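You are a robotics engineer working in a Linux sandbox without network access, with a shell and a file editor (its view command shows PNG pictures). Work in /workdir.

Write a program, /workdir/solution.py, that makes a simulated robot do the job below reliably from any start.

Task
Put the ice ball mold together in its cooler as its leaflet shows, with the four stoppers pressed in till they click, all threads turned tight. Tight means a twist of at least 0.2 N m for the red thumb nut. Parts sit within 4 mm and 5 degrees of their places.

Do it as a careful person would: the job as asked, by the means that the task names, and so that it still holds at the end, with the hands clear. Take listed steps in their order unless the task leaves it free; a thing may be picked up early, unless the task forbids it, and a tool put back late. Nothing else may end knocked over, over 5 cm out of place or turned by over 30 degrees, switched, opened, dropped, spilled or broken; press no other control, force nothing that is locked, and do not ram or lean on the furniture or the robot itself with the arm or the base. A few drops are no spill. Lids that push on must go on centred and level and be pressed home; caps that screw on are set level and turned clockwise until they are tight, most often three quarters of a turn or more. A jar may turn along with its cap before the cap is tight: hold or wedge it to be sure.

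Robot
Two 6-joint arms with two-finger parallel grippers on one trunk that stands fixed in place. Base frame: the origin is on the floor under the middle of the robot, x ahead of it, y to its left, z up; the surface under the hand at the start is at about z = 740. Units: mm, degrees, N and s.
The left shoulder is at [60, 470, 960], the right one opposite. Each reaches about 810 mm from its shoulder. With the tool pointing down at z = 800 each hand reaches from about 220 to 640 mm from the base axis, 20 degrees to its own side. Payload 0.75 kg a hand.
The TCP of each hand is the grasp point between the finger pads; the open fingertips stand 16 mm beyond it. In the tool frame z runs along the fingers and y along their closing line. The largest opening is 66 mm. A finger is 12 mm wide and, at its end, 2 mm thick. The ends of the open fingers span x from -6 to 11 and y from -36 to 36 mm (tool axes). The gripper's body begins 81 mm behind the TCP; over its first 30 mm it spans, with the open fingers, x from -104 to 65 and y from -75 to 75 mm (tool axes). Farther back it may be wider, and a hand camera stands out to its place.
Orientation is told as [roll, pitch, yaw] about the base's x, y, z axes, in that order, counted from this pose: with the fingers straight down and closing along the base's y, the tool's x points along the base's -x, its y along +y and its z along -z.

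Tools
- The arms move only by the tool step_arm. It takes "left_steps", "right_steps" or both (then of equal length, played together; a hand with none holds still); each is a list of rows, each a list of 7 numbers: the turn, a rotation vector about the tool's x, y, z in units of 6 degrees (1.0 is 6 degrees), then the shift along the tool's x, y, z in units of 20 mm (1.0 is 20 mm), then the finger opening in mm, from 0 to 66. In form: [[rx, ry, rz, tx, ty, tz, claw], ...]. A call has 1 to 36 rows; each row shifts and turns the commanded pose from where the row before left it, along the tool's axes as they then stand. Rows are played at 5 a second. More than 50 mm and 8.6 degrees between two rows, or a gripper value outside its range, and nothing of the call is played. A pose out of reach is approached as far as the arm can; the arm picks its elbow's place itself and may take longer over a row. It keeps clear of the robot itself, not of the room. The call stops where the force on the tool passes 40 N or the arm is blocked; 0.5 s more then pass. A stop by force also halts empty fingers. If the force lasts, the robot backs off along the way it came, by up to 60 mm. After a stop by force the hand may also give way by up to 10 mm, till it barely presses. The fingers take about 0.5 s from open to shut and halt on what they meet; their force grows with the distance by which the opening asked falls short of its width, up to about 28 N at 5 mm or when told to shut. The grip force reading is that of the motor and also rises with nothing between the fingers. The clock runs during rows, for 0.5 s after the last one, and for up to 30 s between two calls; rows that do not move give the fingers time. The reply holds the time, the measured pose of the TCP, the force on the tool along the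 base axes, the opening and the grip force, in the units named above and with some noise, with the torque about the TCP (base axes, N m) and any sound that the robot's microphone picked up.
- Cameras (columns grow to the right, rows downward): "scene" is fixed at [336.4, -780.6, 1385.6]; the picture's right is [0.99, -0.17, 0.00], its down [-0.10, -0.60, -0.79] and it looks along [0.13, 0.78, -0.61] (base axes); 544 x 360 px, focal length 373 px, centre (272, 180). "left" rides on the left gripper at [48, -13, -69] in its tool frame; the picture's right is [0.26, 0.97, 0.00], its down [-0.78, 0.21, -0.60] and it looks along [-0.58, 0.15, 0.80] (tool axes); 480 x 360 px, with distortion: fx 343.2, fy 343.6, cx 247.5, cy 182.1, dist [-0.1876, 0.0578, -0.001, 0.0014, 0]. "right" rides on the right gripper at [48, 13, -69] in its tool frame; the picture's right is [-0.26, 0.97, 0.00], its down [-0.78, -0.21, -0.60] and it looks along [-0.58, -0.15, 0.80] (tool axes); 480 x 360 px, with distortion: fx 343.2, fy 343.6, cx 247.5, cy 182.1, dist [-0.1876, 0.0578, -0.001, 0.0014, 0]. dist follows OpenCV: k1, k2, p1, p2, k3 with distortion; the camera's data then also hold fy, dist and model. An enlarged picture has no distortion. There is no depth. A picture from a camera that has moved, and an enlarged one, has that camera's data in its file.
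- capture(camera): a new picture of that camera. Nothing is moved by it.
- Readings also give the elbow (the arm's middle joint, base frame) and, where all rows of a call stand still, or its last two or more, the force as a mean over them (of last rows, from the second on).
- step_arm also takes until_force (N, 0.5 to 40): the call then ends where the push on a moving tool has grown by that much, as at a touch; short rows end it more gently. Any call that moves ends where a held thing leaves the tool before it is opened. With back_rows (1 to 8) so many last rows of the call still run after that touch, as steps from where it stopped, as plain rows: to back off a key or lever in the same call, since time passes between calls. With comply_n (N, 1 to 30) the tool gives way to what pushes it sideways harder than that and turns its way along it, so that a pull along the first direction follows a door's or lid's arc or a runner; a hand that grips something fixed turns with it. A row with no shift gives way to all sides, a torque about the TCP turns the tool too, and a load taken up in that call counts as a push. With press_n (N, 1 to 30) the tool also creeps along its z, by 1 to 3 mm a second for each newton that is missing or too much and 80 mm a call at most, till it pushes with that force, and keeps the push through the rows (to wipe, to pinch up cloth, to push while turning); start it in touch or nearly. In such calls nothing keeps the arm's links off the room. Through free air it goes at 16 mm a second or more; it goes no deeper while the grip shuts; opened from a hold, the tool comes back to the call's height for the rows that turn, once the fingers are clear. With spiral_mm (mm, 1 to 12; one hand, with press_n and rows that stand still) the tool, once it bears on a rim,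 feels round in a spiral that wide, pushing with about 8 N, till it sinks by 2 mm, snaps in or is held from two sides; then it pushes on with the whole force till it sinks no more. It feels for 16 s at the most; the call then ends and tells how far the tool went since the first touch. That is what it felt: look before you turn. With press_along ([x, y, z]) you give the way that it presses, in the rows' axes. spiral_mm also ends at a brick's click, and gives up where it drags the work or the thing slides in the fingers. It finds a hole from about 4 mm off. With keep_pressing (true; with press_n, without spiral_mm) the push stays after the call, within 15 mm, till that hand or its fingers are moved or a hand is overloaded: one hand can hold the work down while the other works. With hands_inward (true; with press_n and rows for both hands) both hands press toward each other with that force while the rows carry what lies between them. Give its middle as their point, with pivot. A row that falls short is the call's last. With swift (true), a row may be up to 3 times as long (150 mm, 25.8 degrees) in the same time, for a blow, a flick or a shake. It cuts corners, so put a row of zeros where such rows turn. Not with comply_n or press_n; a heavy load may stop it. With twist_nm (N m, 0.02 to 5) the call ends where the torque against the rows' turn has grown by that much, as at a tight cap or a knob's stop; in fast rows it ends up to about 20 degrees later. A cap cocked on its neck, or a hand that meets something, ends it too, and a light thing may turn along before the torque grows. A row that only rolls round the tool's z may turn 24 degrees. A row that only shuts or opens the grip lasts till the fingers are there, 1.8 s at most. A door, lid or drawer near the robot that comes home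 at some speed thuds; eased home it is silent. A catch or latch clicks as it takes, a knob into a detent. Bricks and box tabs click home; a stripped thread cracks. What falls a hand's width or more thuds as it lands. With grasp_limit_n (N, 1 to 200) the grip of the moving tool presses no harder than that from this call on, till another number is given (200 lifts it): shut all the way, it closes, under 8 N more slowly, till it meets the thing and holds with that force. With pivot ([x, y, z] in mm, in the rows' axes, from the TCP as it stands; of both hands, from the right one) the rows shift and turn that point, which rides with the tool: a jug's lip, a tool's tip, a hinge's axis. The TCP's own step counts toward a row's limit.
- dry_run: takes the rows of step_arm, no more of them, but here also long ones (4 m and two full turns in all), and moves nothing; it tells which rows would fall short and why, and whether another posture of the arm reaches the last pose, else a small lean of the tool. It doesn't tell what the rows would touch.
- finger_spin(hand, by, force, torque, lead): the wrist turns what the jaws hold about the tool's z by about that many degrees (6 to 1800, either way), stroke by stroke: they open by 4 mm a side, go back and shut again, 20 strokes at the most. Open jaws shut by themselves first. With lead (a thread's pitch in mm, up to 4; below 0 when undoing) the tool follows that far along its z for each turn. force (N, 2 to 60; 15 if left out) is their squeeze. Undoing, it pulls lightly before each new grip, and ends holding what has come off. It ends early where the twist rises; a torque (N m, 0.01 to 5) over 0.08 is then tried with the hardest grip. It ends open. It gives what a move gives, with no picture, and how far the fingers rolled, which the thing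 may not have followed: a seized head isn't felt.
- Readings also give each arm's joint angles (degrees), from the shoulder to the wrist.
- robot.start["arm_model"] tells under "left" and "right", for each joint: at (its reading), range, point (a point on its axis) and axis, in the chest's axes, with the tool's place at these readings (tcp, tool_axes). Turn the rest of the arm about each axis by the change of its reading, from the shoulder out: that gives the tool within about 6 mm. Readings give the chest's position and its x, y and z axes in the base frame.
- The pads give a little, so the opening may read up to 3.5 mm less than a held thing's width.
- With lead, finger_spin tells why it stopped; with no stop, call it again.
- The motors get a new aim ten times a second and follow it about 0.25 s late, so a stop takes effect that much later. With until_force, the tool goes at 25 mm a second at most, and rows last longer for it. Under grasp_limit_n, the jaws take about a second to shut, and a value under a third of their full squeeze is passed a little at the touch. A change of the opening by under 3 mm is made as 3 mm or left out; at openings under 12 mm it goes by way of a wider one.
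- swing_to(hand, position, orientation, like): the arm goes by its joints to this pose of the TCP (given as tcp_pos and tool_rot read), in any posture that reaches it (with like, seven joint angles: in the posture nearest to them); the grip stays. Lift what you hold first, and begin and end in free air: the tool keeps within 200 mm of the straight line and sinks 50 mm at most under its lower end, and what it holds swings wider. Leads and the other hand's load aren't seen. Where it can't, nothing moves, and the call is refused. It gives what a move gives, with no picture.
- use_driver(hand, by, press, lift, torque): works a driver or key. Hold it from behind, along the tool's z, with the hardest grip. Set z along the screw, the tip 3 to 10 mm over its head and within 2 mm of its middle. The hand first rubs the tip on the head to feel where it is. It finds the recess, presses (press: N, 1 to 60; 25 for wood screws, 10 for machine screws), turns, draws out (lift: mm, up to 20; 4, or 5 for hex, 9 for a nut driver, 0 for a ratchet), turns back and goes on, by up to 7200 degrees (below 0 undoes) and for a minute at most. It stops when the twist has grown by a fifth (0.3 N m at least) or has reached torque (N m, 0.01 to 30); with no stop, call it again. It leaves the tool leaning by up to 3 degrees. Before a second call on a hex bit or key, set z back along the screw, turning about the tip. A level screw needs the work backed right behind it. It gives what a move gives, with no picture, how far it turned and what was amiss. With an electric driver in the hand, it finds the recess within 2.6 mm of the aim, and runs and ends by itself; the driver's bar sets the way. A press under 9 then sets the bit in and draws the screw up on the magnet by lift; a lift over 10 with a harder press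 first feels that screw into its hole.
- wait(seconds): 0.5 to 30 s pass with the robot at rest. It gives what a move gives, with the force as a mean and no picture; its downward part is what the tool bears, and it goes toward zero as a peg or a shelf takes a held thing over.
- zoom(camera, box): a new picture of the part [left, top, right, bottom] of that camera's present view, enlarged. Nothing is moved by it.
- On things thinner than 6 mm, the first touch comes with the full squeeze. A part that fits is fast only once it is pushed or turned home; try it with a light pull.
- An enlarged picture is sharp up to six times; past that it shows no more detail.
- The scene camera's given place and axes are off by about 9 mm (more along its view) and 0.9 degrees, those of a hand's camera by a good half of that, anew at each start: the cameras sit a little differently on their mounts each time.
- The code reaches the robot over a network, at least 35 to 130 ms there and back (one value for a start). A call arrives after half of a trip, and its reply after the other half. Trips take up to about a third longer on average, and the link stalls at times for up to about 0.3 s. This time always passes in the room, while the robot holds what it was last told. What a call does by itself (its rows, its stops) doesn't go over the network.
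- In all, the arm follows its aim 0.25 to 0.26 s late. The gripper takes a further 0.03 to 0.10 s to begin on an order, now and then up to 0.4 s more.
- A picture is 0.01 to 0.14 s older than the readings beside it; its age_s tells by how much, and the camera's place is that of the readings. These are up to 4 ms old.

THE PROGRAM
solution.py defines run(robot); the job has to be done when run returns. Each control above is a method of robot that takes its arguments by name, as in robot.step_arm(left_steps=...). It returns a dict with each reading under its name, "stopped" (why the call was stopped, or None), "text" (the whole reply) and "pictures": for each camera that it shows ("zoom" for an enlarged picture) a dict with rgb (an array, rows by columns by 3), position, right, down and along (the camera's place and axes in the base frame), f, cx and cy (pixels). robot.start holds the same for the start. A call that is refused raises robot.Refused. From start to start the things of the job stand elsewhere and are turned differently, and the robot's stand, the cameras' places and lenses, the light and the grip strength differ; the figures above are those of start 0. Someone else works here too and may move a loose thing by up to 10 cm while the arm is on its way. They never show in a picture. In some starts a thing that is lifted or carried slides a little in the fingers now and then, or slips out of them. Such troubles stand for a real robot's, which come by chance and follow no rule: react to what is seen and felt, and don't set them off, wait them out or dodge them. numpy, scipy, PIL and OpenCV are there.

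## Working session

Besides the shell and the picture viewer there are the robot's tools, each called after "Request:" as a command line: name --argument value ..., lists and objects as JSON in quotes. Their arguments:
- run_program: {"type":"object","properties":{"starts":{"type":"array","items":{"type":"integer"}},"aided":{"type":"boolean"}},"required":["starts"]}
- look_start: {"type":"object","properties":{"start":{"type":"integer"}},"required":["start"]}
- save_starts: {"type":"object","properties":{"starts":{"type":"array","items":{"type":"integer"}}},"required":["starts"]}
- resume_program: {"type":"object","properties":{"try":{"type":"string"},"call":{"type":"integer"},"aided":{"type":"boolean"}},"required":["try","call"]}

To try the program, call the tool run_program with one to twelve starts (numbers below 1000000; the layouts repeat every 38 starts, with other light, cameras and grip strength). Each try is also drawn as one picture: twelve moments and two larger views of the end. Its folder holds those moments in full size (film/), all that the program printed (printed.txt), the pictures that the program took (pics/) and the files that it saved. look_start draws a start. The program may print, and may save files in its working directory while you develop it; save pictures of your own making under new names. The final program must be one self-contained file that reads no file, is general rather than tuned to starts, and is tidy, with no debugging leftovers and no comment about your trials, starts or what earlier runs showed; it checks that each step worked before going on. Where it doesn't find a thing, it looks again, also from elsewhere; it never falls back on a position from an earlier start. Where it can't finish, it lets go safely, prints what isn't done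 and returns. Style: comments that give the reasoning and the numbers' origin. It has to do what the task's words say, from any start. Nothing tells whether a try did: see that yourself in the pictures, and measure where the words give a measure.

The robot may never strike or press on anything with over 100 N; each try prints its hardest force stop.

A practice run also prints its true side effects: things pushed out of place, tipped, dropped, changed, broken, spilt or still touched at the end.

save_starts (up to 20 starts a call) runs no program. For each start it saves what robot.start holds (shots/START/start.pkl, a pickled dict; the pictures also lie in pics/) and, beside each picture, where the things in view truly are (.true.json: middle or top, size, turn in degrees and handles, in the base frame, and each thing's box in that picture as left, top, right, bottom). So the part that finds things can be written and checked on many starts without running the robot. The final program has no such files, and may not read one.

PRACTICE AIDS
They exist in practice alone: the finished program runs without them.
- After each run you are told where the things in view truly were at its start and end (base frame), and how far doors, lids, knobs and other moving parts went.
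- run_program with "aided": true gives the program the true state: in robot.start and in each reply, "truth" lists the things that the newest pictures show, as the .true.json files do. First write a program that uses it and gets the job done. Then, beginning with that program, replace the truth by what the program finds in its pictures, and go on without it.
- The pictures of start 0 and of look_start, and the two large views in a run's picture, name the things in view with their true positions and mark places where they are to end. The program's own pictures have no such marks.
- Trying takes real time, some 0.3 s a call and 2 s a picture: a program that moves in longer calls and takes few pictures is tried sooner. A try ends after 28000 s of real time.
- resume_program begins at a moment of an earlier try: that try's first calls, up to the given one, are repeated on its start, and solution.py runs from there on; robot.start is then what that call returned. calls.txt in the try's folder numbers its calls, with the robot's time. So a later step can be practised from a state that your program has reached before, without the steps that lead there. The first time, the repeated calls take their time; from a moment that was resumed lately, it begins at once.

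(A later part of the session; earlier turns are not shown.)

```bash
cd /workdir/dev; cat src/50_world.py
```

```text
# ----------------------------------------------------------------------------
# What is where. The hands lie several degrees off their readings, while the
# parts fit to under a millimetre. So one Kalman filter estimates the arms'
# errors together with the poses of all things, and every picture feeds it.
# ----------------------------------------------------------------------------

# An arm's errors, as standard deviations in mm and degrees. Holding both stands' x and the
# left one's y at their given values pins the frame down.
ARM_ERRORS = np.array([[0, 7, 5, 0.5, 0.5, 1.5],          # the stand's pose
                       [0, 1, 1, 3, 2, 2.5],              # the joints' zeros
                       [0, 0.06, 0.06, 0.5, 0.5, 0],      # bending for each N m of weight
                       [6, 3, 8, 0.7, 0.7, 0.5],          # the camera on its mount
                       [0.3, 0.3, 0.3, 0.08, 0.08, 0.08]])  # the rest, which changes with posture
MOUNT, REST = 3, 4

# How a part may shift between the pads, and the cooler under a touch.
SLIDE = np.array([1.5, 0.3, 1.5, 1.5, 4.0, 1.0])
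NUDGE = np.array([0.7, 0.7, 0.0, 0.0, 0.0, 0.4])


def nominal_mount(hand):
    s = SIDE[hand]
    along = unit(np.array([-0.5765, 0.153 * s, 0.8026]))
    down = unit(np.cross(along, (0.2563 * s, 0.9666, 0)))
    return frame(np.cross(down, along), down, along, (48.4, -12.3 * s, -70.0))


class Thing:
    """One part. `pose` is None until it is found, and in the tool's axes while it is held."""

    def __init__(self, kind, slot):
        self.kind, self.shape, self.slot = kind, kind.shape, slot
        self.pose = self.holder = None
        self.seated = self.covered = self.seen = False
        self.may_have_tipped = kind in SMALL_PARTS
        self.misses = 0

    def __repr__(self):
        return self.kind.name

    @property
    def lost(self):
        return self.pose is None or self.misses >= 3


class World:
    """The estimates and their joint covariance. Methods that return a pose and a matrix give
    with the latter the pose's step for a change of the estimates."""

    def __init__(self):
        self.joints, self.gap = {}, {}
        self.forget()

    def forget(self):
        self.errors = {hand: np.zeros_like(ARM_ERRORS) for hand in SIDE}
        self.slots = dict(zip(SIDE, np.arange(2 * ARM_ERRORS.size).reshape(2, -1, 6)))
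        kinds = [kind for kind, count in KIT.items() for _ in range(count)]
        self.things = [Thing(kind, 2 * ARM_ERRORS.size + 6 * k + np.arange(6))
                       for k, kind in enumerate(kinds)]
        self.cov = np.diag(np.r_[ARM_ERRORS.ravel(), ARM_ERRORS.ravel(), np.zeros(6 * len(kinds))] ** 2)
        self.cov[1, 1] = 0
        self.rear = self.right_end = None

    def all(self, *kinds):
        return [thing for thing in self.things if thing.kind in kinds]

    def known(self):
        return [thing for thing in self.things if thing.pose is not None]

    def stack(self):
        """The cooler and all that is seated in it."""
        return self.all(COOLER) + [thing for thing in self.things if thing.seated]

    def covers(self, thing, point):
        """Whether a point lies over a thing's footprint."""
        return thing.kind.body.radius_of(apply(inv(self.where(thing)), point)) < thing.kind.radius

    def ground(self, point):
        return TABLE + BOARD * any(self.covers(board, point) for board in self.all(*BOARDS))

    def room(self, points, apart_from):
        """How near some points come to the things and the furniture, up to 20 mm."""
        x, y, z = (points - UP * TABLE).T
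        if self.rear is None:
            # Before the first look, the tallest part could be anywhere.
            nearest = min(20, z.min() - BOARD - HOOD.shape.height - 10)
        else:
            # The leaflet leans back behind the kit, and other people's things lie to its right.
            leaflet = np.maximum(self.rear + 0.4 * z - x, z - 250)
            clutter = np.maximum(y - self.right_end, z - 70)
            nearest = min(20, z.min(), x.min() - TRUNK_FRONT, leaflet.min(), clutter.min())
        low, high = points.min(axis=0), points.max(axis=0)
        for thing in self.known():
            T = self.where(thing)
            middle = apply(T, thing.shape.middle)
            if thing not in apart_from and norm(middle - np.clip(middle, low, high)) < thing.shape.reach + nearest:
                near = points[np.square(points - middle).sum(axis=1) < (thing.shape.reach + 20) ** 2]
                nearest = thing.shape.distance(apply(inv(T), near)).min(initial=nearest)
        return nearest

    def room_from_hand(self, points, hand):
        """The same for a hand, less the 30 mm at which the robot begins to steer clear by itself."""
        local = apply(inv(self.tool(hand)), points[::3])
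        if norm(local, axis=1).min() > 280:
            return 20
        return min(norm(local - np.clip(local, skin.min(axis=0), skin.max(axis=0)), axis=1).min()
                   for skin in (finger_skin(WIDE_OPEN, 1), finger_skin(WIDE_OPEN, -1), *HAND_BODY)) - 30

    # -- the model

    def tool_model(self, hand, q):
        stand, zeros, bending, _, rest = self.errors[hand]
        torques = weight_torques(q, *forward(hand, q))
        T, J = forward(hand, q + zeros + bending * torques)
        T = nudged(nudged(pose(SHOULDER[hand]), stand) @ pose(-SHOULDER[hand]) @ T, rest)
        D = np.zeros((6, len(self.cov)))
        D[:, self.slots[hand].ravel()] = np.hstack(
            [carried(T[:3, 3] - SHOULDER[hand]), J, J * torques, np.zeros((6, 6)), np.eye(6)])
        return T, D

    def tool(self, hand):
        return self.tool_model(hand, self.joints[hand])[0]

    def joints_for(self, hand, T):
        """The joint readings at which the tool truly has this pose."""
        stand, zeros, bending, _, rest = self.errors[hand]
        T = pose(SHOULDER[hand]) @ inv(nudged(pose(SHOULDER[hand]), stand)) @ nudged(T, -rest)
        q = inverse(hand, T) - zeros
        return q - bending * weight_torques(q, *forward(hand, q))

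    def mount(self, hand):
        return nudged(nominal_mount(hand), self.errors[hand][MOUNT])

    def _riding(self, hand, local, slot):
        T, D = self.tool_model(hand, self.joints[hand])
        D = carried(T[:3, :3] @ local[:3, 3]) @ D
        D[:, slot] = turned(T)
        return T @ local, D

    def camera_model(self, hand):
        return self._riding(hand, self.mount(hand), self.slots[hand][MOUNT])

    def thing_model(self, thing):
        if thing.holder:
            return self._riding(thing.holder, thing.pose, thing.slot)
        return thing.pose, np.eye(6, len(self.cov), thing.slot[0])

    def where(self, thing):
        return self.thing_model(thing)[0] if thing.holder else thing.pose

    def middle(self, thing):
        return apply(self.where(thing), thing.shape.middle)

    # -- what makes the estimates less sure

    def note(self, hand, q):
        """Takes new joint readings. The unexplained rest fades over some 15 degrees of travel."""
        travel = np.abs(q - self.joints.get(hand, q)).max()
        self.joints[hand] = q
        kept, slot = np.exp(-travel / 15 - 0.03 * (travel > 0.1)), self.slots[hand][REST]
        self.errors[hand][REST] *= kept
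        self.cov[slot] *= kept
        self.cov[:, slot] *= kept
        self.cov[slot, slot] += (1 - kept ** 2) * ARM_ERRORS[REST] ** 2

    def put(self, thing, T, doubt, holder=None):
        """Forgets what was known of a thing's pose for this one, with these standard deviations."""
        thing.pose, thing.holder, thing.misses = T, holder, 0
        self.cov[thing.slot] = self.cov[:, thing.slot] = 0
        self.shake([thing], doubt)

    def shake(self, things, doubt):
        """Allows that these things have moved as one, about the first of them or the pads."""
        centre = PADS if things[0].holder else things[0].pose[:3, 3]
        G = np.zeros((len(self.cov), 6))
        for thing in things:
            G[thing.slot] = carried(thing.pose[:3, 3] - centre) * doubt
        self.cov += G @ G.T

    def jostle(self, scale=1.0):
        """Allows for a touch: the cooler slides on the table, the carrier in the cooler, and
        each part a little in its seat."""
        stack = self.stack()
        self.shake(stack, scale * NUDGE)
        if stack[2:]:
            self.shake(stack[2:], NUDGE)
        for thing in stack[3:]:
            self.shake([thing], 0.3 * NUDGE)

    # -- what makes them surer

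    def absorb(self, sighting, D, spread):
        self._update(sighting.step, sighting.information, D, spread)

    def assume(self, thing, T, doubt, on=None):
        """Takes a pose that a thing must have, on the table or on another, as if it were measured."""
        D, H = self.thing_model(thing)[1], np.diag(1 / np.square(doubt))
        if on:
            D = D - carried(T[:3, 3] - on.pose[:3, 3]) @ self.thing_model(on)[1]
        spread = D @ self.cov @ D.T + 1e-6 * np.eye(6)
        step = np.linalg.solve(np.linalg.inv(spread) + H, H @ difference(T, thing.pose))
        self._update(step, H, D, spread)

    def _update(self, step, H, D, spread):
        """The Kalman update, in a form that allows for directions that a picture can't tell."""
        shared = self.cov @ D.T
        change = shared @ np.linalg.solve(spread, step)
        self.cov -= shared @ np.linalg.solve(np.eye(6) + H @ spread, H) @ shared.T
        self.cov = (self.cov + self.cov.T) / 2
        for hand, slots in self.slots.items():
            self.errors[hand] += change[slots]
        for thing in self.known():
            thing.pose = nudged(thing.pose, change[thing.slot])

    def find_fingers(self, hand, pictures):
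        """Ties a camera to its open fingertips, which alone stay sharp in the mean of some pictures.

        The camera is least sure along its own view, so the fit starts from several distances.
        """
        view = View(dict(pictures[0], rgb=np.mean([picture["rgb"] for picture in pictures], axis=0)))
        fingers, mount = FingerEdges(self.gap[hand]), self.mount(hand)
        D = np.zeros((6, len(self.cov)))
        D[:, self.slots[hand][MOUNT]] = -turned(inv(mount)) @ carried(-mount[:3, 3])
        spread = D @ self.cov @ D.T + np.diag([0.05, 0.05, 0.1, 0.15, 0.2, 0.1]) ** 2
        best = max((Sighting(view, fingers, "black", raised(inv(mount), farther), spread, first_reach=16)
                    for farther in range(-28, 29, 4)), key=lambda sighting: sighting.support)
        best.step = difference(best.pose, inv(mount))
        self.absorb(best, D, spread)


class Glance:
    """Brings the world up to date with one picture of a hand's camera."""

    def __init__(self, world, hand, picture):
        self.world, self.hand, self.view = world, hand, View(picture)
        self.joints = dict(world.joints)
        self.recall()
        for other in SIDE:
            T, gap = inv(self.camera) @ world.tool(other), round(world.gap[other])
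            body = () if other == hand else HAND_BODY
            for skin in (finger_skin(gap, 1), finger_skin(gap, -1)) + body:
                self.view.cover(apply(T, skin), self.view.f * (0.012 if other == hand else 0.005))
        for thing in world.things:
            thing.seen = False

    def recall(self):
        """Sets the world's arms as they stood for this picture."""
        for hand, q in self.joints.items():
            self.world.note(hand, q)
        self.camera, self.camera_D = self.world.camera_model(self.hand)

    def sight(self, thing, within=np.inf):
        """Fits a thing near its estimate; returns what World.absorb takes."""
        world, back = self.world, inv(self.camera)
        T, D = world.thing_model(thing)
        D = turned(back) @ (D - carried(T[:3, 3] - self.camera[:3, 3]) @ self.camera_D)
        middle = apply(back @ T, thing.shape.middle)
        # An outline that is off all round, by the model or by glare, misleads about the
        # distance and the tilt: the more so, the smaller the thing.
        off = 0.1 + 0.2 * norm(middle) / self.view.f
        floor = np.diag([off] * 3 + [1.5 * off / thing.kind.radius / RAD] * 3) ** 2
        floor[:3, :3] += np.outer(middle, middle) * (off / thing.kind.radius) ** 2
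        to_origin = carried((back @ T)[:3, 3] - middle)
        spread = D @ world.cov @ D.T + to_origin @ floor @ to_origin.T
        others = []
        for other in world.known():
            U = back @ world.where(other)
            centre = apply(U, other.shape.middle)
            if (other is not thing and other.kind not in BOARDS
                    and norm(np.cross(centre, unit(middle))) < other.shape.reach + thing.shape.reach):
                others.append((other.shape, inv(U)))
        return Sighting(self.view, thing.shape, thing.kind.colour, back @ T, spread, others, within), D, spread

    def _accept(self, thing, found):
        self.world.absorb(*found)
        self.camera, self.camera_D = self.world.camera_model(self.hand)
        thing.seen, thing.misses = True, 0

    def grid(self, xs, ys, z):
        """The pixels that show a level grid of points."""
        back = inv(self.camera)
        return self.view.project(apply(back, UP * z) + xs[:, None, None] * back[:3, 0]
                                 + ys[:, None] * back[:3, 1])

    def size_of(self, kind, point):
        """The radius in pixels of such a thing at that point."""
        return self.view.f * kind.radius / norm(point - self.camera[:3, 3])

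    def in_frame(self, thing):
        middle = apply(inv(self.camera), self.world.middle(thing))
        edge = self.view.size / 2 + 1.3 * self.view.f * thing.shape.reach / max(middle[2], 1)
        return middle[2] > 0 and (abs(self.view.project(middle) - self.view.size / 2) < edge).all()

    def may_show(self, thing):
        return (thing.kind in PARTS and not thing.covered and self.in_frame(thing)
                and self.size_of(thing.kind, self.world.middle(thing)) > 13)

    def track(self, thing):
        """Refines a known thing. One that is well in view but not found there earns a miss.

        Returns whether it was found, or None if the picture can't tell.
        """
        if not self.may_show(thing):
            return None
        found = self.sight(thing)
        sighting = found[0]
        plenty = sighting.share > 0.35 or sighting.extent > 500
        if sighting.searched:
            good = plenty and sighting.support > 0.6 and sighting.fill > 0.3
        else:
            good = ((sighting.share > 0.08 or sighting.extent > 120)
                    and sighting.support > (0.5 if sighting.fill > 0.3 else 0.6))
        if good and sighting.surprise < 25:
            self._accept(thing, found)
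            return True
        if plenty:
            thing.misses += 3 if sighting.fill < 0.2 and sighting.support < 0.45 else 1
            return False
        return None

    def track_all(self):
        """The surest fits go first: they pin the camera down, so that no other takes a wrong edge."""
        first = {thing: self.sight(thing)[0] for thing in self.world.known() if self.may_show(thing)}
        sureness = {thing: fit.support - fit.surprise / 100 + 0.1 * np.log(min(fit.extent, 500))
                    for thing, fit in first.items() if fit.share}
        for thing in sorted(sureness, key=sureness.get, reverse=True):
            self.track(thing)

    def identify(self, thing, place):
        """Tries every way that a thing can lie at a place, and keeps the best if it is good."""
        world, kind, tries = self.world, thing.kind, []
        before = thing.pose, thing.misses, world.cov.copy()
        tilt = 7 if thing.may_have_tipped or not kind.period else 1.5
        doubt = (30, 30, 4, tilt, tilt, 15)
        eye, bulk = self.camera[:3, 3], UP * np.mean(kind.levels)
        ray = apply(place, bulk) - eye
        if world.rear:
            place = raised(place, world.ground(place[:3, 3]) - place[2, 3])
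        for tip, height in (rest for rest in kind.rests if rest[0] < 45 or thing.may_have_tipped):
            for yaw in (range(0, 360, 30 if tip == 90 else 60) if 0 < tip < 180
                        else (0, 90) if kind in (PAN, CARRIER) else (0,)):
                T = raised(place, height) @ rot_z(yaw) @ rot_y(tip)
                centre = apply(T, bulk)
                T[:3, 3] += eye + ray * (centre - eye)[2] / ray[2] - centre
                world.put(thing, T, doubt)
                tries.append((T, self.sight(thing, within=6 + kind.radius / 8)))
        T, found = max(tries, key=lambda one: one[1][0].merit() * (1.06 if lean_of(one[0]) < 1 else 1))
        best = found[0]
        good = best.support + best.fill / 2 > 1.05 and best.fill > 0.35 and best.share > 0.55 and best.surprise < 25
        if good:
            world.put(thing, T, doubt)
            self._accept(thing, found)
        else:
            thing.pose, thing.misses, world.cov = before
        return good

    def unexplained(self, kind):
        """Lost things of a kind, each with a place of its colour where nothing is known to be."""
        world = self.world
        if not any(thing.lost for thing in world.all(kind)):
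            return
        for place in likely_places(self, kind, TABLE if kind is COOLER else TABLE + BOARD):
            def away(thing):
                return 200 if thing.pose is None else norm((world.middle(thing) - place[:3, 3])[:2])

            lost = [thing for thing in world.all(kind) if thing.lost and not thing.holder]
            taken = any(away(other) < 0.7 * (other.kind.radius + kind.radius)
                        or (other.kind.period and world.covers(other, place[:3, 3]))
                        for other in world.all(*PARTS) if not other.lost)
            # Farther back there are only the leaflet's drawings of the parts.
            if lost and not taken and place[0, 3] < (world.rear or np.inf) + 45:
                yield min(lost, key=away), place

    def search(self, *kinds):
        for kind in kinds:
            for thing, place in self.unexplained(kind):
                self.identify(thing, place)
```

```bash
cd /workdir/dev; cat src/60_arm.py src/70_survey.py
```

```text
# ----------------------------------------------------------------------------
# Moving. Poses are true ones; the world's model turns them into joint readings.
# ----------------------------------------------------------------------------

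# The soft joints sag by so many degrees for each N m of weight, and friction holds them until
# the aim leads by a dead band that grows with the weight.
SAG = np.array([0, 0.16, 0.12, 0.3, 0.3, 0])
DEAD_BAND = np.array([0.22, 0.2, 0.15, 0.1, 0.12, 0.2])
DEAD_BAND_PER_NM = 0.08

# From the shoulder to the wrist, with the elbow still bent by about 20 degrees.
LONGEST_REACH = 597.0


class Setback(Exception):
    """A step went wrong in a way that a new look and another attempt may mend."""


def read_joints(reply, hand):
    """Joint angles finer than their 0.1 degree readings, by weighing in the TCP's reading."""
    s = -SIDE[hand]
    q = np.delete(reply[hand + "_joint angles"], 2) * (s, 1, 1, s, 1, s)
    turn = Rotation.from_euler("xyz", reply[hand + "_tool_rot"], degrees=True).as_rotvec() / RAD
    T, J = forward(hand, q)
    miss = difference(pose(reply[hand + "_tcp_pos"], turn) @ FINGERS_DOWN, T)
    weighted = J.T / np.repeat([0.1, 0.05], 3) ** 2
    return q + np.linalg.solve(weighted @ J + np.eye(6) / 0.03 ** 2, weighted @ miss)


def between(A, B, stride):
    """Poses on the straight way from A (left out) to B, at most `stride` mm or 6 degrees apart."""
    step = difference(B, A)
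    count = int(max(norm(step[:3]) / stride, norm(step[3:]) / 6)) + 1
    return [nudged(A, step * (k + 1) / count) for k in range(count)]


class Arm:
    """One arm with its gripper and camera."""

    def __init__(self, robot, world, hand):
        self.robot, self.world, self.hand = robot, world, hand
        self.lens = {key: robot.start["pictures"][hand][key] for key in ("f", "cx", "cy", "dist")}
        self.opening, self.bias, self.load = WIDE_OPEN, np.zeros(6), None
        self.other = None
        self._read(robot.start)
        self._guess_aim()

    @property
    def pose(self):
        return self.world.tool(self.hand)

    @property
    def joints(self):
        return self.world.joints[self.hand]

    @property
    def gap(self):
        return self.world.gap[self.hand]

    # -- talking to the robot

    def _read(self, reply):
        self.reply = reply
        for hand in SIDE:
            self.world.note(hand, read_joints(reply, hand))
            self.world.gap[hand] = reply[hand + "_finger_gap"]

    def _aim_for(self, q, motion=0.0, push=0.0):
        """The pose to command so that the joints, moving that way, come to rest at q while the
        fingertips push down with so many newtons."""
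        T, J = forward(self.hand, q)
        pushing = 1e-3 * push * (carried(FINGERTIP * T[:3, 2]) @ J)[2] / RAD
        torques = weight_torques(q, T, J) + pushing
        friction = (DEAD_BAND + DEAD_BAND_PER_NM * abs(torques)) * np.tanh((motion - SAG * pushing) / 0.1)
        return forward(self.hand, q - SAG * torques + friction + self.bias)[0]

    def _guess_aim(self):
        """Rows count from the commanded pose, which isn't told after the robot has changed it."""
        self.aim, self.aim_known = self._aim_for(self.joints), False

    def _fix_aim(self):
        """Only swing_to sets the commanded pose outright. For use in free air."""
        self.bias[:] = 0
        aim = self._aim_for(self.joints)
        turn = Rotation.from_matrix((aim @ inv(FINGERS_DOWN))[:3, :3]).as_euler("xyz", degrees=True)
        try:
            self._read(self.robot.swing_to(hand=self.hand, position=aim[:3, 3].tolist(),
                                           orientation=turn.tolist(),
                                           like=list(self.reply[self.hand + "_joint angles"])))
            self.aim, self.aim_known = aim, not self.reply["stopped"]
        except self.robot.Refused:
            pass

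    def play(self, path, rest=0, push=0.0, **options):
        """Moves through a list of joint readings, then holds still for `rest` rows."""
        rows = []
        for k, (before, q) in enumerate(zip([self.joints] + path, path)):
            aim = self._aim_for(q, q - before, push * (k + 1) / len(path))
            step = difference(aim, self.aim)
            for T in [aim] if norm(step[:3]) < 48 and norm(step[3:]) < 8.4 else between(self.aim, aim, 40):
                row = inv(self.aim) @ T
                rows.append(np.r_[rotvec_of(row) / 6, row[:3, 3] / 20, self.opening].tolist())
                self.aim = T
        self._send(rows + [[0, 0, 0, 0, 0, 0, self.opening]] * rest, **options)

    def _send(self, rows, **options):
        for first in range(0, len(rows), 36):
            self._read(self.robot.step_arm(**{self.hand + "_steps": rows[first:first + 36]}, **options))
            if self.reply["stopped"]:
                self._guess_aim()
                raise Setback(f"the {self.hand} arm stopped: {self.reply['stopped']}")

    def roll(self, angle, stride):
        """Turns the last joint alone, `stride` degrees to the row; returns the N m against it."""
        count = int(np.ceil(abs(angle) / stride))
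        self.aim = self.aim @ rot_z(angle)
        self._send([[0, 0, angle / count / 6, 0, 0, 0, self.opening]] * count)
        return -np.sign(angle) * forward(self.hand, self.joints)[0][:3, 2] @ self.reply[self.hand + "_ft_torque"]

    def grip(self, opening, force=200):
        self.opening = float(opening)
        self.play([], rest=3 if force == 200 else 6, grasp_limit_n=force)

    def picture(self, at=None, width=None):
        """A picture without distortion, enlarged to about `width` mm round a point if given."""
        size = np.array([480.0, 360.0])
        low, part = np.zeros(2), 1.0
        if at is not None:
            point = apply(inv(self.world.camera_model(self.hand)[0]), at)
            ray = np.clip(point[:2] / max(point[2], 1), -1, 1)
            k1, k2 = self.lens["dist"][:2]
            pixel = (self.lens["f"] * ray * (1 + k1 * (ray @ ray) + k2 * (ray @ ray) ** 2)
                     + (self.lens["cx"], self.lens["cy"]))
            part = np.clip(self.lens["f"] * width / norm(point) / size[1], 1 / 6, 1)
            low = np.clip(pixel - part * size / 2, 0, (1 - part) * size)
        reply = self.robot.zoom(camera=self.hand, box=np.r_[low, low + part * size].round(1).tolist())
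        return reply["pictures"]["zoom"]

    def look(self, at=None, width=None):
        glance = Glance(self.world, self.hand, self.picture(at, width))
        glance.track_all()
        return glance

    # -- what the arm can do

    def stretch(self, T):
        """The distance from the shoulder to the wrist at a tool pose."""
        return norm(wrist_of(self.hand, T) - self.world.errors[self.hand][0, :3])

    def strain(self, T):
        """A cost that is small well inside the joints' ranges, and infinite outside."""
        stretch = self.stretch(T)
        if stretch > LONGEST_REACH:
            return np.inf
        q = inverse(self.hand, T) - self.world.errors[self.hand][1]
        # With the wrist nearly straight, its two roll joints would whirl.
        if (q < JOINT_LOW + 5).any() or (q > JOINT_HIGH - 5).any() or q[4] < 15 or abs(q[3]) > 85:
            return np.inf
        return (max(stretch - 560, 0) ** 2 / 25 ** 2 + (q[3] / 45) ** 2
                + max(35 - q[4], 0) ** 2 / 12 ** 2 + max(abs(q[5]) - 150, 0) ** 2 / 15 ** 2)

    def pulled_in(self, T):
        """The pose, drawn level toward the shoulder as far as it takes to reach it."""
        inward = pose(-3 * unit(wrist_of(self.hand, T) * (1, 1, 0)))
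        for _ in range(100):
            if self.stretch(T) <= LONGEST_REACH:
                break
            T = inward @ T
        return T

    def skin(self, T, gap, loaded):
        """Points on the hand, and on its load, at a tool pose."""
        skins = [finger_skin(round(gap), 1), finger_skin(round(gap), -1), *HAND_BODY]
        if loaded and self.load:
            skins.append(apply(self.load.pose, self.load.shape.point[::7]))
        return apply(T, np.vstack(skins))

    def room(self, T):
        """The clearance of the hand and its load at a tool pose, up to 20 mm."""
        points = self.skin(T, max(self.gap, self.opening), True)
        return min(self.world.room(points, (self.load,)), self.world.room_from_hand(points, self.other.hand))

    # -- going places

    def glide(self, T, stride=8.0, rest=1, push=0.0):
        """Goes straight to a pose, `stride` mm to the row."""
        self.play([self.world.joints_for(self.hand, U) for U in between(self.pose, T, stride)], rest, push)

    def learn(self, T):
        """Takes what is missing to this pose for lasting: all of a large miss, less of a small one."""
        miss = self.world.joints_for(self.hand, T) - self.joints
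        self.bias = np.clip(self.bias + 0.8 * miss - 0.45 * np.clip(miss, -0.3, 0.3), -4, 4)

    def settle(self, T, within=0.6, point=(0, 0, FINGERTIP), tries=8):
        """Corrects until a point of the tool is that near its place sideways.

        Each move scatters by about half a millimetre, so the last tenths take a few tries.
        """
        for k in range(tries):
            miss = apply(self.pose, point) - apply(T, point)
            turn = norm(difference(self.pose, T)[3:])
            if max(norm(miss[:2]), abs(miss[2]) / 2.5, turn) < within * (1 + k / tries):
                break
            self.learn(T)
            self.glide(T, rest=0)
        if norm(difference(self.pose, T)) > 4 + within:
            raise Setback(f"the {self.hand} hand doesn't get to its place")

    def _way(self, start, goal, height):
        """Joint readings that lead up to a height, across by the joints, and down to the goal."""
        up, down = ([self.world.joints_for(self.hand, self.pulled_in(U))
                     for U in [T] + between(T, raised(T, max(height - T[2, 3], 0)), 18)]
                    for T in (start, goal))
        swing = down[-1] - up[-1]
        speeds = np.abs([forward(self.hand, q)[1] @ swing for q in (up[-1], down[-1])]).max(axis=0)
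        count = int(max(norm(speeds[:3]) / 26, norm(speeds[3:]) / 7)) + 1
        return up[1:] + [up[-1] + swing * k / count for k in range(1, count)] + down[::-1]

    def travel(self, goal):
        """Goes to a pose by the lowest way that is clear, so that nothing could fall far."""
        start = self.pose
        ends = [(T[:3, 3], self.room(T)) for T in (start, goal)]
        best = (-np.inf, None)
        for rise in (0, 15, 30, 50, 75, 100, 130, 165, 200, 250):
            path = self._way(start, goal, min(start[2, 3], goal[2, 3]) + rise)
            spare = np.inf
            for q in path:
                T = self.world.tool_model(self.hand, q)[0]
                needed = min([14] + [room - 1 + 0.1 * norm(T[:2, 3] - end[:2]) for end, room in ends])
                spare = min(spare, self.room(T) - needed)
                if spare < best[0]:
                    break
            best = max(best, (spare, path), key=lambda one: one[0])
            if spare >= 0:
                break
        if best[0] < -9:
            raise Setback(f"the {self.hand} arm finds no clear way")
        if not self.aim_known and ends[0][1] > 12:
            self._fix_aim()
        self.play(best[1], rest=2)
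        if not self.aim_known and ends[1][1] > 12:
            self._fix_aim()

    def park(self):
        """Waits out of the other arm's way, high over its own end of the table."""
        T = tool_pose((330, 480 * SIDE[self.hand], TABLE + 280), 0)
        if norm(self.pose[:3, 3] - T[:3, 3]) > 60:
            self.travel(T)

    def give_way(self, point):
        if norm((self.pose[:3, 3] - point)[:2]) < 400:
            self.park()

    def viewpoints(self, target, distance, slant=20, roll=None):
        """Poses, best first, that show a point above the fingers, `slant` degrees from overhead."""
        roll = self.joints[5] if roll is None else roll
        ahead = self.world.mount(self.hand) @ rot_x(14)
        options = []
        for lean, turn in product(range(-30, 51, 10), range(-160, 161, 20)):
            T = tool_pose((0, 0, 0), bearing(self.hand, target), lean, turn)
            T[:3, 3] = target - apply(T @ ahead, UP * distance)
            cost = (self.strain(T) + ((180 - lean_of(T @ ahead) - slant) / 12) ** 2
                    + ((turn - roll) / 60) ** 2)
            options.append((cost, T))
        for cost, T in sorted(options, key=lambda one: one[0]):
            if cost < np.inf and self.room(T) > 18:
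                yield T

    def view(self, target, distance, slant=20, roll=None):
        """Brings the camera to bear on a point; tells whether it could."""
        T = next(self.viewpoints(np.asarray(target, float), distance, slant, roll), None)
        if T is not None:
            self.travel(T)
        return T is not None


# ----------------------------------------------------------------------------
# Finding things.
# ----------------------------------------------------------------------------

# Points of the table, with y counted toward the arm's own side, and the hand's roll for each.
# The rolls differ widely because that tells the joints' errors from the camera's.
FIRST_VIEWS = (((480, 330), 0), ((480, 100), -70), ((420, 200), -150), ((560, 300), -60),
               ((500, -60), 0), ((440, 130), 80), ((480, 300), 150), ((560, 120), 40))
SEARCH_VIEWS = ((560, 350), (400, 350), (560, 150), (380, 120), (600, 520), (380, 540), (640, 0),
                (300, -20), (680, 300), (290, 300))

# The stoppers' wooden sockets, fixed on the small board: behind its middle, and to the left.
SOCKETS_AT = ((80, 111), (80, 69), (80, 27), (80, -15))


class Survey:
    """Looks over the table with the hands' cameras."""

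    def __init__(self, world, arms):
        self.world, self.arms = world, arms

    def first_look(self):
        """Learns the arms' errors and where the parts are."""
        world, shots = self.world, []
        for arm in sorted(self.arms, key=lambda one: -SIDE[one.hand] * one.pose[1, 3]):
            arm.park()
        for distance in (390, 440, 360):
            for arm in self.arms:
                for (x, y), roll in FIRST_VIEWS:
                    s = SIDE[arm.hand]
                    if arm.view((x, s * y, TABLE), distance, roll=s * roll):
                        shots.append((arm.hand, arm.picture(), dict(world.joints)))
                arm.park()
            joints = dict(world.joints)
            # One early mismatch can spoil all that follows; another order then mends that.
            agreed = any(self._digest(shots[k:] + shots[:k]) > 0.85 for k in (1, 9, 4, 12))
            for hand, q in joints.items():
                world.note(hand, q)
            if agreed:
                return
            world.forget()
        raise Setback("the kit isn't to be made out")

    def _digest(self, shots):
        """Builds the world anew from pictures; returns how well they agree with it (0 to 1)."""
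        world, glances, outcomes = self.world, [], {hand: [] for hand in SIDE}
        world.forget()
        for hand in SIDE:
            world.find_fingers(hand, [picture for which, picture, _ in shots if which == hand])
        for hand, picture, joints in shots:
            world.joints = dict(joints)
            glances.append(Glance(world, hand, picture))
        # Parts that have twins come second, once the arms are known well enough to tell them apart.
        for kinds in (LARGE_PARTS, MOLD_HALVES):
            for glance in glances:
                glance.recall()
                outcomes[glance.hand] += [glance.track(thing) for thing in world.all(*kinds)
                                          if thing.pose is not None]
                glance.search(*kinds)
        for thing in world.all(PAN, CARRIER):
            self._tell_way_round(thing, glances)
        if sum(thing.lost for thing in world.all(*LARGE_PARTS, *MOLD_HALVES)) > 1:
            return 0.0
        self._furnish(glances)
        return min(found.count(True) / (found.count(True) + found.count(False) + 1)
                   for found in outcomes.values())

    def _tell_way_round(self, thing, glances):
        """Only a faint tab or thin rods tell a square part's x from its y, so all pictures vote."""
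        if thing.lost:
            return
        poses, votes = (thing.pose, thing.pose @ rot_z(90)), np.zeros(2)
        for glance, k in product(glances, (0, 1)):
            glance.recall()
            thing.pose = poses[k]
            votes[k] += max(glance.sight(thing)[0].merit(), 0)
        thing.pose = poses[votes.argmax()]

    def _furnish(self, glances):
        """Adds the boards under the parts and what stands about, and levels the frame by them."""
        world = self.world
        for glance in glances:
            glance.recall()
        for board, kinds in zip(world.all(*BOARDS), (MOLD_HALVES, LARGE_PARTS[1:])):
            parts = [thing for thing in world.all(*kinds) if not thing.lost]
            near = np.mean([thing.pose[:3, 3] for thing in parts], axis=0)
            near[0] += 40 * (board.kind is SMALL_BOARD)   # its third row lies behind these two
            world.put(board, likely_board(glances, board.kind, near), np.zeros(6))
        for socket, at in zip(world.all(SOCKET), SOCKETS_AT):
            world.put(socket, world.all(SMALL_BOARD)[0].pose @ rot_z(-90) @ pose((*at, BOARD)),
                      (2, 2, 0.7, 0.3, 0.3, 1))
        for thing in world.all(*PARTS):
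            if not thing.lost:
                grounds = {world.ground(point) for point in apply(thing.pose, thing.shape.point[::97])}
                if len(grounds) == 1 and abs(thing.pose[2, 3] - min(grounds)) < 4:
                    T = pose((*thing.pose[:2, 3], min(grounds)), UP * heading(thing.pose[:, 0]))
                    world.assume(thing, T, (99, 99, 0.4, 0.3, 0.3, 99))
        outlines = np.vstack([apply(thing.pose, thing.shape.point) for thing in world.known()
                              if not thing.lost])
        world.rear, world.right_end = outlines[:, 0].max() + 15, outlines[:, 1].min() - 15

    def scan(self, arm, *kinds):
        """Looks for lost things from where the arm is. Small ones take an enlarged picture."""
        glance = arm.look()
        for kind in kinds:
            for thing, place in glance.unexplained(kind):
                point = apply(place, UP * np.mean(kind.levels))
                closer = arm.look(point, 80) if glance.size_of(kind, point) < 16 else glance
                closer.identify(thing, place)

    def find(self, kinds, enough, near=None):
        """Looks from one place after another until enough() holds; tells whether it does."""
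        views = [(arm, np.array([x, SIDE[arm.hand] * y, TABLE]), roll)
                 for roll in (0, 90) for arm in self.arms for x, y in SEARCH_VIEWS]
        if near is not None:
            arm = min(self.arms, key=lambda one: norm(SHOULDER[one.hand] - near))
            views = ([(arm, near, roll) for roll in (None, 70, -70)]
                     + sorted(views, key=lambda view: norm(view[1] - near) + 2 * view[2]))
        for arm, point, roll in views:
            if enough():
                return True
            arm.other.give_way(point)
            if arm.view(point, 300 + max(kind.radius for kind in kinds), roll=roll):
                self.scan(arm, *kinds)
        return enough()
```

```bash
cd /workdir/dev; cat src/80_plan.py src/85_handle.py src/90_job.py
```

```text
# ----------------------------------------------------------------------------
# Choosing a hand and a grip.
# ----------------------------------------------------------------------------

# The pads close on a point at `height` on the part's axis, `depth` behind the fingertips. The
# part is `width` thick there, and gives by up to `give` under the `force`, of which 200 means
# all there is. The hand may pitch about the closing line by up to `pitch`.
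Grip = namedtuple("Grip", "height depth width opening pitch force give", defaults=(200, 0))
GRIPS = {COOLER: Grip(40, 8, 12.6, 34, 45),     # by a wall
         PAN: Grip(19, 8, 11.2, 30, 40),        # by its tab
         CARRIER: Grip(26, 8, 13.2, 30, 35),    # by its post
         CUP: Grip(24, 4, 56, 63, 30, 12, 15),
         DOME: Grip(38.5, 4, 16, 28, 35),       # by its neck
         PLATE: Grip(17.5, 7, 11.4, 24, 40),    # by its tab
         NUT: Grip(11, 5, 25.8, 36, 30),
         STOPPER: Grip(16.5, 4, 16, 24, 120, 200, 5),
         HOOD: Grip(112, 7, 31.4, 50, 35)}      # by its knob
COOLER_WALL = 78.7

# Where both hands reach into the cooler nearly upright, with all of it still on the table.
WORKPLACE = (345.0, 30.0)

# The arm takes the part from the pose `start` to `goal`, with the tool at `hold` in its axes.
Plan = namedtuple("Plan", "cost arm hold start goal")


def hold_of(kind, pitch):
    """The tool's pose in a part's axes. A nut goes on the tool's axis, about which it is spun."""
    grip = GRIPS[kind]
    return (pose(UP * grip.height) @ rot_y(-pitch) @ FINGERS_DOWN
            @ pose((0 if kind is NUT else -PADS[0], 0, grip.depth - FINGERTIP)))


def backed(T, distance):
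    return T @ pose((0, 0, -distance))


def nearest_twin(kind, T, like):
    """Of the poses in which a kind looks as at T, the one that is turned most like another."""
    R = inv(T) @ like
    yaw = heading((R[0, 0] + R[1, 1], R[1, 0] - R[0, 1]))
    return T @ rot_z(yaw - wrap(yaw, kind.period) if kind.period else yaw)


class Planner:
    """Weighs grips by the strain on the arm and by the room that they leave."""

    def __init__(self, world, arms):
        self.world, self.arms = world, arms

    def cheapest(self, arm, thing, options, limit):
        """Takes (extra cost, tool poses, result) options; returns the best (cost, result)."""
        best = (limit, None)
        rated = [(extra + max(arm.strain(poses[0]), arm.strain(poses[-1])), poses, result)
                 for extra, poses, result in options]
        for cost, poses, result in sorted(rated, key=lambda one: one[0]):
            if cost >= best[0]:
                break
            for T in poses:
                room = self.world.room(arm.skin(T, GRIPS[thing.kind].opening, False), (thing,))
                cost += np.inf if room < 0.5 else 4 / room - 0.2
                if cost >= best[0]:
                    break
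            else:
                best = (cost, result)
        return best

    def best_pick(self, arm, thing, hold, limit):
        options = []
        for yaw in range(0, 360, thing.kind.period or 15):
            T = thing.pose @ rot_z(yaw) @ hold
            if T[2, 2] < -0.6:
                # Pads that don't close level would first push the part into the table.
                options.append((30 * T[2, 1] ** 2, [T, backed(T, 12), backed(T, 35), raised(T, 20)],
                                thing.pose @ rot_z(yaw)))
        return self.cheapest(arm, thing, options, limit)

    def best_put(self, arm, thing, hold, goal, entry, limit):
        options = []
        for yaw in range(0, 360, thing.kind.period or 15):
            T = goal @ rot_z(yaw) @ hold
            options.append((0, [T, raised(T, entry + 15)], goal @ rot_z(yaw)))
        return self.cheapest(arm, thing, options, limit)

    def transfer(self, thing, goal, entry, limit=30.0, pitches=None):
        """The best Plan that takes a thing to a pose from `entry` mm above it, or None."""
        kind, best = thing.kind, None
        pitches = pitches or range(-GRIPS[kind].pitch, GRIPS[kind].pitch + 1, 5)
        spins = range(0, kind.period, 15) if kind in (CARRIER, HOOD) else (0,)
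        for pitch, spin, arm in product(sorted(pitches, key=abs), spins, self.arms):
            hold = rot_z(spin) @ hold_of(kind, pitch)
            cost = sum((abs(pitch) - lean_of(T)) ** 2 for T in (thing.pose, goal)) / 40 ** 2
            put_cost, twin = self.best_put(arm, thing, hold, goal, entry, limit - cost)
            if twin is not None:
                pick_cost, start = self.best_pick(arm, thing, hold, limit - cost - put_cost)
                if start is not None:
                    limit = cost + put_cost + pick_cost
                    best = Plan(limit, arm, hold, start, twin)
        return best

    def lane(self):
        """Poses along which the cooler can slide toward the robot, between the boards."""
        cooler = self.world.all(COOLER)[0]
        points = np.vstack([apply(thing.pose, thing.shape.point[::3])
                            for thing in self.world.known() if thing is not cooler])
        (x0, y, z), half = cooler.pose[:3, 3], COOLER.radius
        square, left, way = nearest_twin(COOLER, np.eye(4), cooler.pose), points[:, 1] > y, []
        for x in np.linspace(x0, WORKPLACE[0], int(abs(x0 - WORKPLACE[0]) / 5) + 2):
            abreast = abs(points[:, 0] - x) < half + 10
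            low = points[abreast & ~left, 1].max(initial=-300) + half
            high = points[abreast & left, 1].min(initial=300) - half
            margin = min(12, (high - low) / 2)
            y = np.clip(WORKPLACE[1], low + margin, high - margin)
            if margin < 3:
                break
            way.append(pose((x, y, z)) @ square)
        return way

    def slide(self, way):
        """The best Plan that takes the cooler by a wall and along that way, or None."""
        cooler, best = self.world.all(COOLER)[0], None
        options = []
        for wall, aside, flip, pitch in product(range(0, 360, 90), (0, -40, 40), (0, 180), range(-45, 46, 5)):
            hold = rot_z(wall) @ pose((aside, COOLER_WALL, 0)) @ rot_z(flip) @ hold_of(COOLER, pitch)
            T = cooler.pose @ hold
            # A pull that misses the middle would twist the wall in the fingers.
            lever = T[1, 3] - cooler.pose[1, 3]
            options.append(((pitch / 30) ** 2 + (lever / 45) ** 2,
                            [T, backed(T, 35)] + [U @ hold for U in way[4::8] + way[-1:]], hold))
        for arm in self.arms:
            cost, hold = self.cheapest(arm, cooler, options, best.cost if best else 40)
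            if hold is not None:
                best = Plan(cost, arm, hold, cooler.pose, way[-1])
        return best


# ----------------------------------------------------------------------------
# Taking and setting down.
# ----------------------------------------------------------------------------


class Handler:
    """Picks and places under the eyes of both cameras."""

    def __init__(self, world, arms):
        self.world, self.arms = world, arms

    def confirm(self, arm, thing, point, width):
        """Looks at a thing, and allows for more and more of a shift until it is seen."""
        glance = arm.look(point, width)
        group = self.world.stack() if thing.kind is COOLER else [thing]
        before = self.world.cov.copy()
        for scale in (2, 5):
            if not thing.seen:
                self.world.shake(group, scale * (SLIDE if thing.holder else 2 * NUDGE))
                glance.track(thing)
        if not thing.seen:
            self.world.cov = before
        return thing.seen

    def take(self, plan, thing):
        """Closes a hand on a thing, checking on the way that nobody has moved it."""
        world, arm, grip = self.world, plan.arm, GRIPS[thing.kind]

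        def grasp():
            return nearest_twin(thing.kind, thing.pose, plan.start) @ plan.hold

        arm.opening = WIDE_OPEN
        arm.travel(arm.pulled_in(backed(grasp(), 60 + thing.kind.radius)))
        for back in (22 + grip.depth, None):
            if not self.confirm(arm, thing, world.middle(thing), 3 * thing.shape.reach + 20):
                thing.misses = 3
            if thing.lost or norm(difference(grasp(), plan.start @ plan.hold)) > 12:
                raise Setback(f"the {thing} isn't where it was")
            if back:
                arm.opening = float(grip.opening)
                arm.glide(backed(grasp(), back), 12, rest=2)
        play = (grip.opening - grip.width) / 2
        arm.settle(backed(grasp(), 18 + grip.depth), min(play / 3, 1.2))
        arm.glide(grasp(), 5)
        arm.settle(grasp(), 1.0, tries=2)
        arm.grip(0, grip.force)
        say('   took', thing, 'gap', arm.gap, difference(arm.pose, grasp()))
        if not grip.width - grip.give - 4.5 < arm.gap < grip.width + 2.5:
            thing.misses = 3
            raise Setback(f"the fingers didn't close on the {thing}")
        # The pads centre the part and square it along their closing line.
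        ideal = inv(plan.hold)
        shift = carried(PADS - ideal[:3, 3]) @ difference(inv(arm.pose) @ grasp() @ ideal, ideal)
        local = nudged(ideal, carried(ideal[:3, 3] - PADS) @ (shift * (1, 0, 1, 0, 1, 0)))
        world.put(thing, local, SLIDE, holder=arm.hand)
        arm.load, thing.seated = thing, False
        if grip.give:
            # The pads themselves give by 1.3 mm.
            thing.shape = Shape(*thing.shape.sweeps, squash=min((arm.gap + 1.3) / grip.width, 1))

    def check_load(self, arm):
        """Measures anew how the part lies in the fingers."""
        thing = arm.load
        self.world.shake([thing], SLIDE)
        before = thing.pose
        seen = self.confirm(arm, thing, self.world.middle(thing), 2.6 * thing.shape.reach + 10)
        say('   load', thing, seen, 'gap', arm.gap, difference(thing.pose, before))
        if arm.gap < 5:
            raise Setback(f"the {thing} slipped out of the fingers")

    def lift(self, arm):
        """Raises a part straight out of its place."""
        arm.glide(arm.pulled_in(raised(arm.pose, 22)), 6, rest=2)
        self.check_load(arm)

    def watch(self, arm):
        """Posts the idle hand at its own side of the cooler, to see what the load hides."""
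        point = self.world.all(COOLER)[0].pose[:3, 3] + UP * 80
        T = next(arm.viewpoints(point, 400, slant=55, roll=0), None)
        if T is None:
            arm.park()
        elif norm(difference(T, arm.pose)) > 30:
            arm.opening = WIDE_OPEN
            arm.travel(T)

    def compare(self, arm, thing, place):
        """Has both cameras look at a part and its place."""
        point = (self.world.middle(thing) + place) / 2
        width = 2.4 * thing.shape.reach + norm(self.world.middle(thing) - place) + 15
        for one in (arm.other, arm):
            one.look(point, width)
            say('    ', one.hand, 'sees', thing.seen, sum(t.seen for t in self.world.stack()), '/', len(self.world.stack()))

    def insert(self, plan, seat):
        """Lowers the held part into a seat. Where it stands up on a rim, it lifts and aims anew."""
        world, arm, thing = self.world, plan.arm, plan.arm.load

        def target(height):
            return raised(nearest_twin(thing.kind, seat.pose(), plan.goal) @ inv(thing.pose), height)

        arm.travel(arm.pulled_in(target(seat.entry + 22)))
        self.watch(arm.other)
        self.check_load(arm)
        self.compare(arm, thing, seat.pose()[:3, 3])
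        for attempt in range(5):
            arm.glide(target(seat.entry + 4))
            arm.settle(target(seat.entry + 4), 1.2, thing.pose[:3, 3])
            world.shake([thing], SLIDE * (1 if attempt else 0.3))
            self.compare(arm, thing, seat.pose()[:3, 3])
            arm.settle(target(seat.entry + 3), seat.play, thing.pose[:3, 3])
            say('   above', difference(world.where(thing), target(seat.entry + 3) @ thing.pose))
            if self._descend(arm, seat, target):
                return
            world.jostle()
            arm.glide(raised(arm.pose, 4))
        raise Setback(f"the {thing} doesn't go into its place")

    def _descend(self, arm, seat, target):
        """Goes down in short steps, so that the soft arm never presses more than a few newtons."""
        first = seat.entry - 3.5
        for height in np.linspace(first, seat.stop, int(max(first - seat.stop, 0) / 12) + 2):
            for push in (0, 3, 6):
                arm.glide(target(height), 3, push=push)
                lag = arm.pose[2, 3] - target(height)[2, 3]
                say('   down', round(height, 1), push, difference(self.world.where(arm.load), target(height) @ arm.load.pose))
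                if lag < (1.8 if height > seat.stop else -1):
                    break
            if lag > 1.8:
                return height + lag < seat.stop + seat.drop
        return True

    def let_go(self, arm, back=30):
        """Opens the fingers and draws them off."""
        thing = arm.load
        if thing:
            self.world.put(thing, self.world.where(thing), (2, 2, 2, 3, 3, 2))
            thing.shape = thing.kind.shape
        arm.load = None
        arm.grip(GRIPS[thing.kind].opening if thing else max(arm.opening, min(arm.gap + 8, WIDE_OPEN)))
        arm.glide(arm.pulled_in(raised(backed(arm.pose, back / 2), back / 2)))


# ----------------------------------------------------------------------------
# The job, in the leaflet's order.
# ----------------------------------------------------------------------------


class Seat:
    """A part's place, counted from the part that it sits on.

    The part first meets the others `entry` mm above the place, where it may be `play` mm off
    to the side, and it drops freely to `stop` mm above it.
    """

    def __init__(self, kind, under, offset, entry, play, drop=0.0, stop=0.0):
        self.kind, self.under, self.offset = kind, under, offset
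        self.entry, self.play, self.drop, self.stop = entry, play, drop, stop
        self.thing = None

    def pose(self):
        """Level, and with x along the rods."""
        return self.under.taken_pose() @ pose(self.offset)

    def taken_pose(self):
        T = self.thing.pose
        if self.under:
            T = nearest_twin(self.kind, T, self.pose())
        return pose(T[:3, 3], UP * heading(T[:, 0]))


def leaflet(cooler):
    """The seats in the order of the leaflet's steps, beginning with the cooler itself."""
    base = Seat(COOLER, None, None, 0, 0)
    base.thing = cooler
    pan = Seat(PAN, base, (0, 0, 10), 46, 0.7, 12)
    carrier = Seat(CARRIER, base, (0, 0, 40), 16, 0.7, 6)
    cups = [Seat(CUP, carrier, (sx * MOLD_AT[0], sy * MOLD_AT[1], 1), 5, 0.5, 2.8)
            for sy, sx in product((-1, 1), (1, -1))]
    domes = [Seat(DOME, cup, (0, 0, 29), 7, 0.5, 3.3) for cup in cups]
    plate = Seat(PLATE, carrier, (0, 0, 61), 21, 0.5, 5)
    nuts = [Seat(NUT, carrier, (s * ROD_AT[0], 0, 66.4), 15.6, 0.4, 3, stop=9) for s in (1, -1)]
    stoppers = [Seat(STOPPER, dome, (0, 0, 36), 9, 0.4, 2.5, stop=4) for dome in domes]
    hood = Seat(HOOD, base, (0, 0, 48), 82, 0.7, 4)
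    return [base, pan, carrier, *cups, *domes, plate, *nuts, *stoppers, hood]


class Job:
    def __init__(self, robot):
        self.world = World()
        self.arms = [Arm(robot, self.world, hand) for hand in ("right", "left")]
        self.arms[0].other, self.arms[1].other = self.arms[::-1]
        self.survey = Survey(self.world, self.arms)
        self.planner = Planner(self.world, self.arms)
        self.handler = Handler(self.world, self.arms)
        self.seats = []

    def look_round(self):
        world = self.world
        self.survey.first_look()
        self.survey.find(PARTS, lambda: not any(thing.lost for thing in world.all(*PARTS)),
                         world.all(SOCKET)[2].pose[:3, 3])
        self.seats = leaflet(world.all(COOLER)[0])

    def fetch_cooler(self, seat):
        """Slides the cooler to where both hands reach into it."""
        world, cooler = self.world, seat.thing
        self.survey.find((COOLER,), lambda: not cooler.lost, cooler.pose[:3, 3])
        way = self.planner.lane()
        plan = self.planner.slide(way)
        arm = plan.arm
        arm.other.park()
        self.handler.take(plan, cooler)
        stations = [arm.pose] + [raised(T @ inv(cooler.pose), 0.5) for T in way]
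        arm.play([world.joints_for(arm.hand, T) for A, B in zip(stations, stations[1:])
                  for T in between(A, B, 7)], rest=1)
        arm.settle(stations[-1], 2.0)
        self.handler.let_go(arm, 50)
        arm.bias[:], arm.opening = 0, WIDE_OPEN
        T = nearest_twin(COOLER, cooler.pose, np.eye(4))
        world.put(cooler, pose((*T[:2, 3], TABLE), UP * heading(T[:, 0])), (3, 3, 0.3, 0.1, 0.1, 2))
        arm.view(world.middle(cooler), 350)
        self.handler.confirm(arm, cooler, None, None)

    def fill(self, seat):
        world, handler = self.world, self.handler

        def loose():
            return [thing for thing in world.all(seat.kind) if not (thing.lost or thing.seated)]

        last = [thing.pose[:3, 3] for thing in world.all(seat.kind) if thing.lost and thing.pose is not None]
        self.survey.find((seat.kind,), loose, last[0] if last else None)
        plan = thing = None
        for one in loose():
            better = self.planner.transfer(one, seat.pose(), seat.entry, plan.cost if plan else 30)
            if better:
                plan, thing = better, one
        if not plan:
            raise Setback(f"no hand can bring a {seat.kind} to its place")
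        arm = plan.arm
        say('plan', thing, arm.hand, round(plan.cost, 1), thing.pose[:3, 3], 'lean', round(180 - lean_of(thing.pose @ plan.hold)), round(180 - lean_of(plan.goal @ plan.hold)))
        if SIDE[arm.hand] * (thing.pose[1, 3] - self.seats[0].thing.pose[1, 3]) < -70:
            arm.other.park()
        else:
            handler.watch(arm.other)
        handler.take(plan, thing)
        handler.lift(arm)
        handler.insert(plan, seat)
        if seat.kind in SMALL_PARTS:
            return experiment(self, plan, seat)
        handler.let_go(arm)
        arm.grip(WIDE_OPEN)
        world.jostle()
        handler.compare(arm, thing, seat.pose()[:3, 3])
        say('   rests', difference(nearest_twin(thing.kind, thing.pose, seat.pose()), seat.pose()))
        seat.thing, thing.seated, thing.covered = thing, True, seat.kind is PAN
        world.assume(thing, nearest_twin(thing.kind, seat.pose(), thing.pose), (0.8, 0.8, 0.3, 0.3, 0.3, 1), seat.under.thing)

    def recover(self):
        for arm in self.arms:
            if arm.opening < WIDE_OPEN:
                self.handler.let_go(arm)
                arm.grip(WIDE_OPEN)

    def step(self, seat):
        for _ in range(3):
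            try:
                return self.fill(seat) if seat.under else self.fetch_cooler(seat)
            except Setback as trouble:
                say("SETBACK", trouble)
                self.recover()
        raise Setback("gave up")
```

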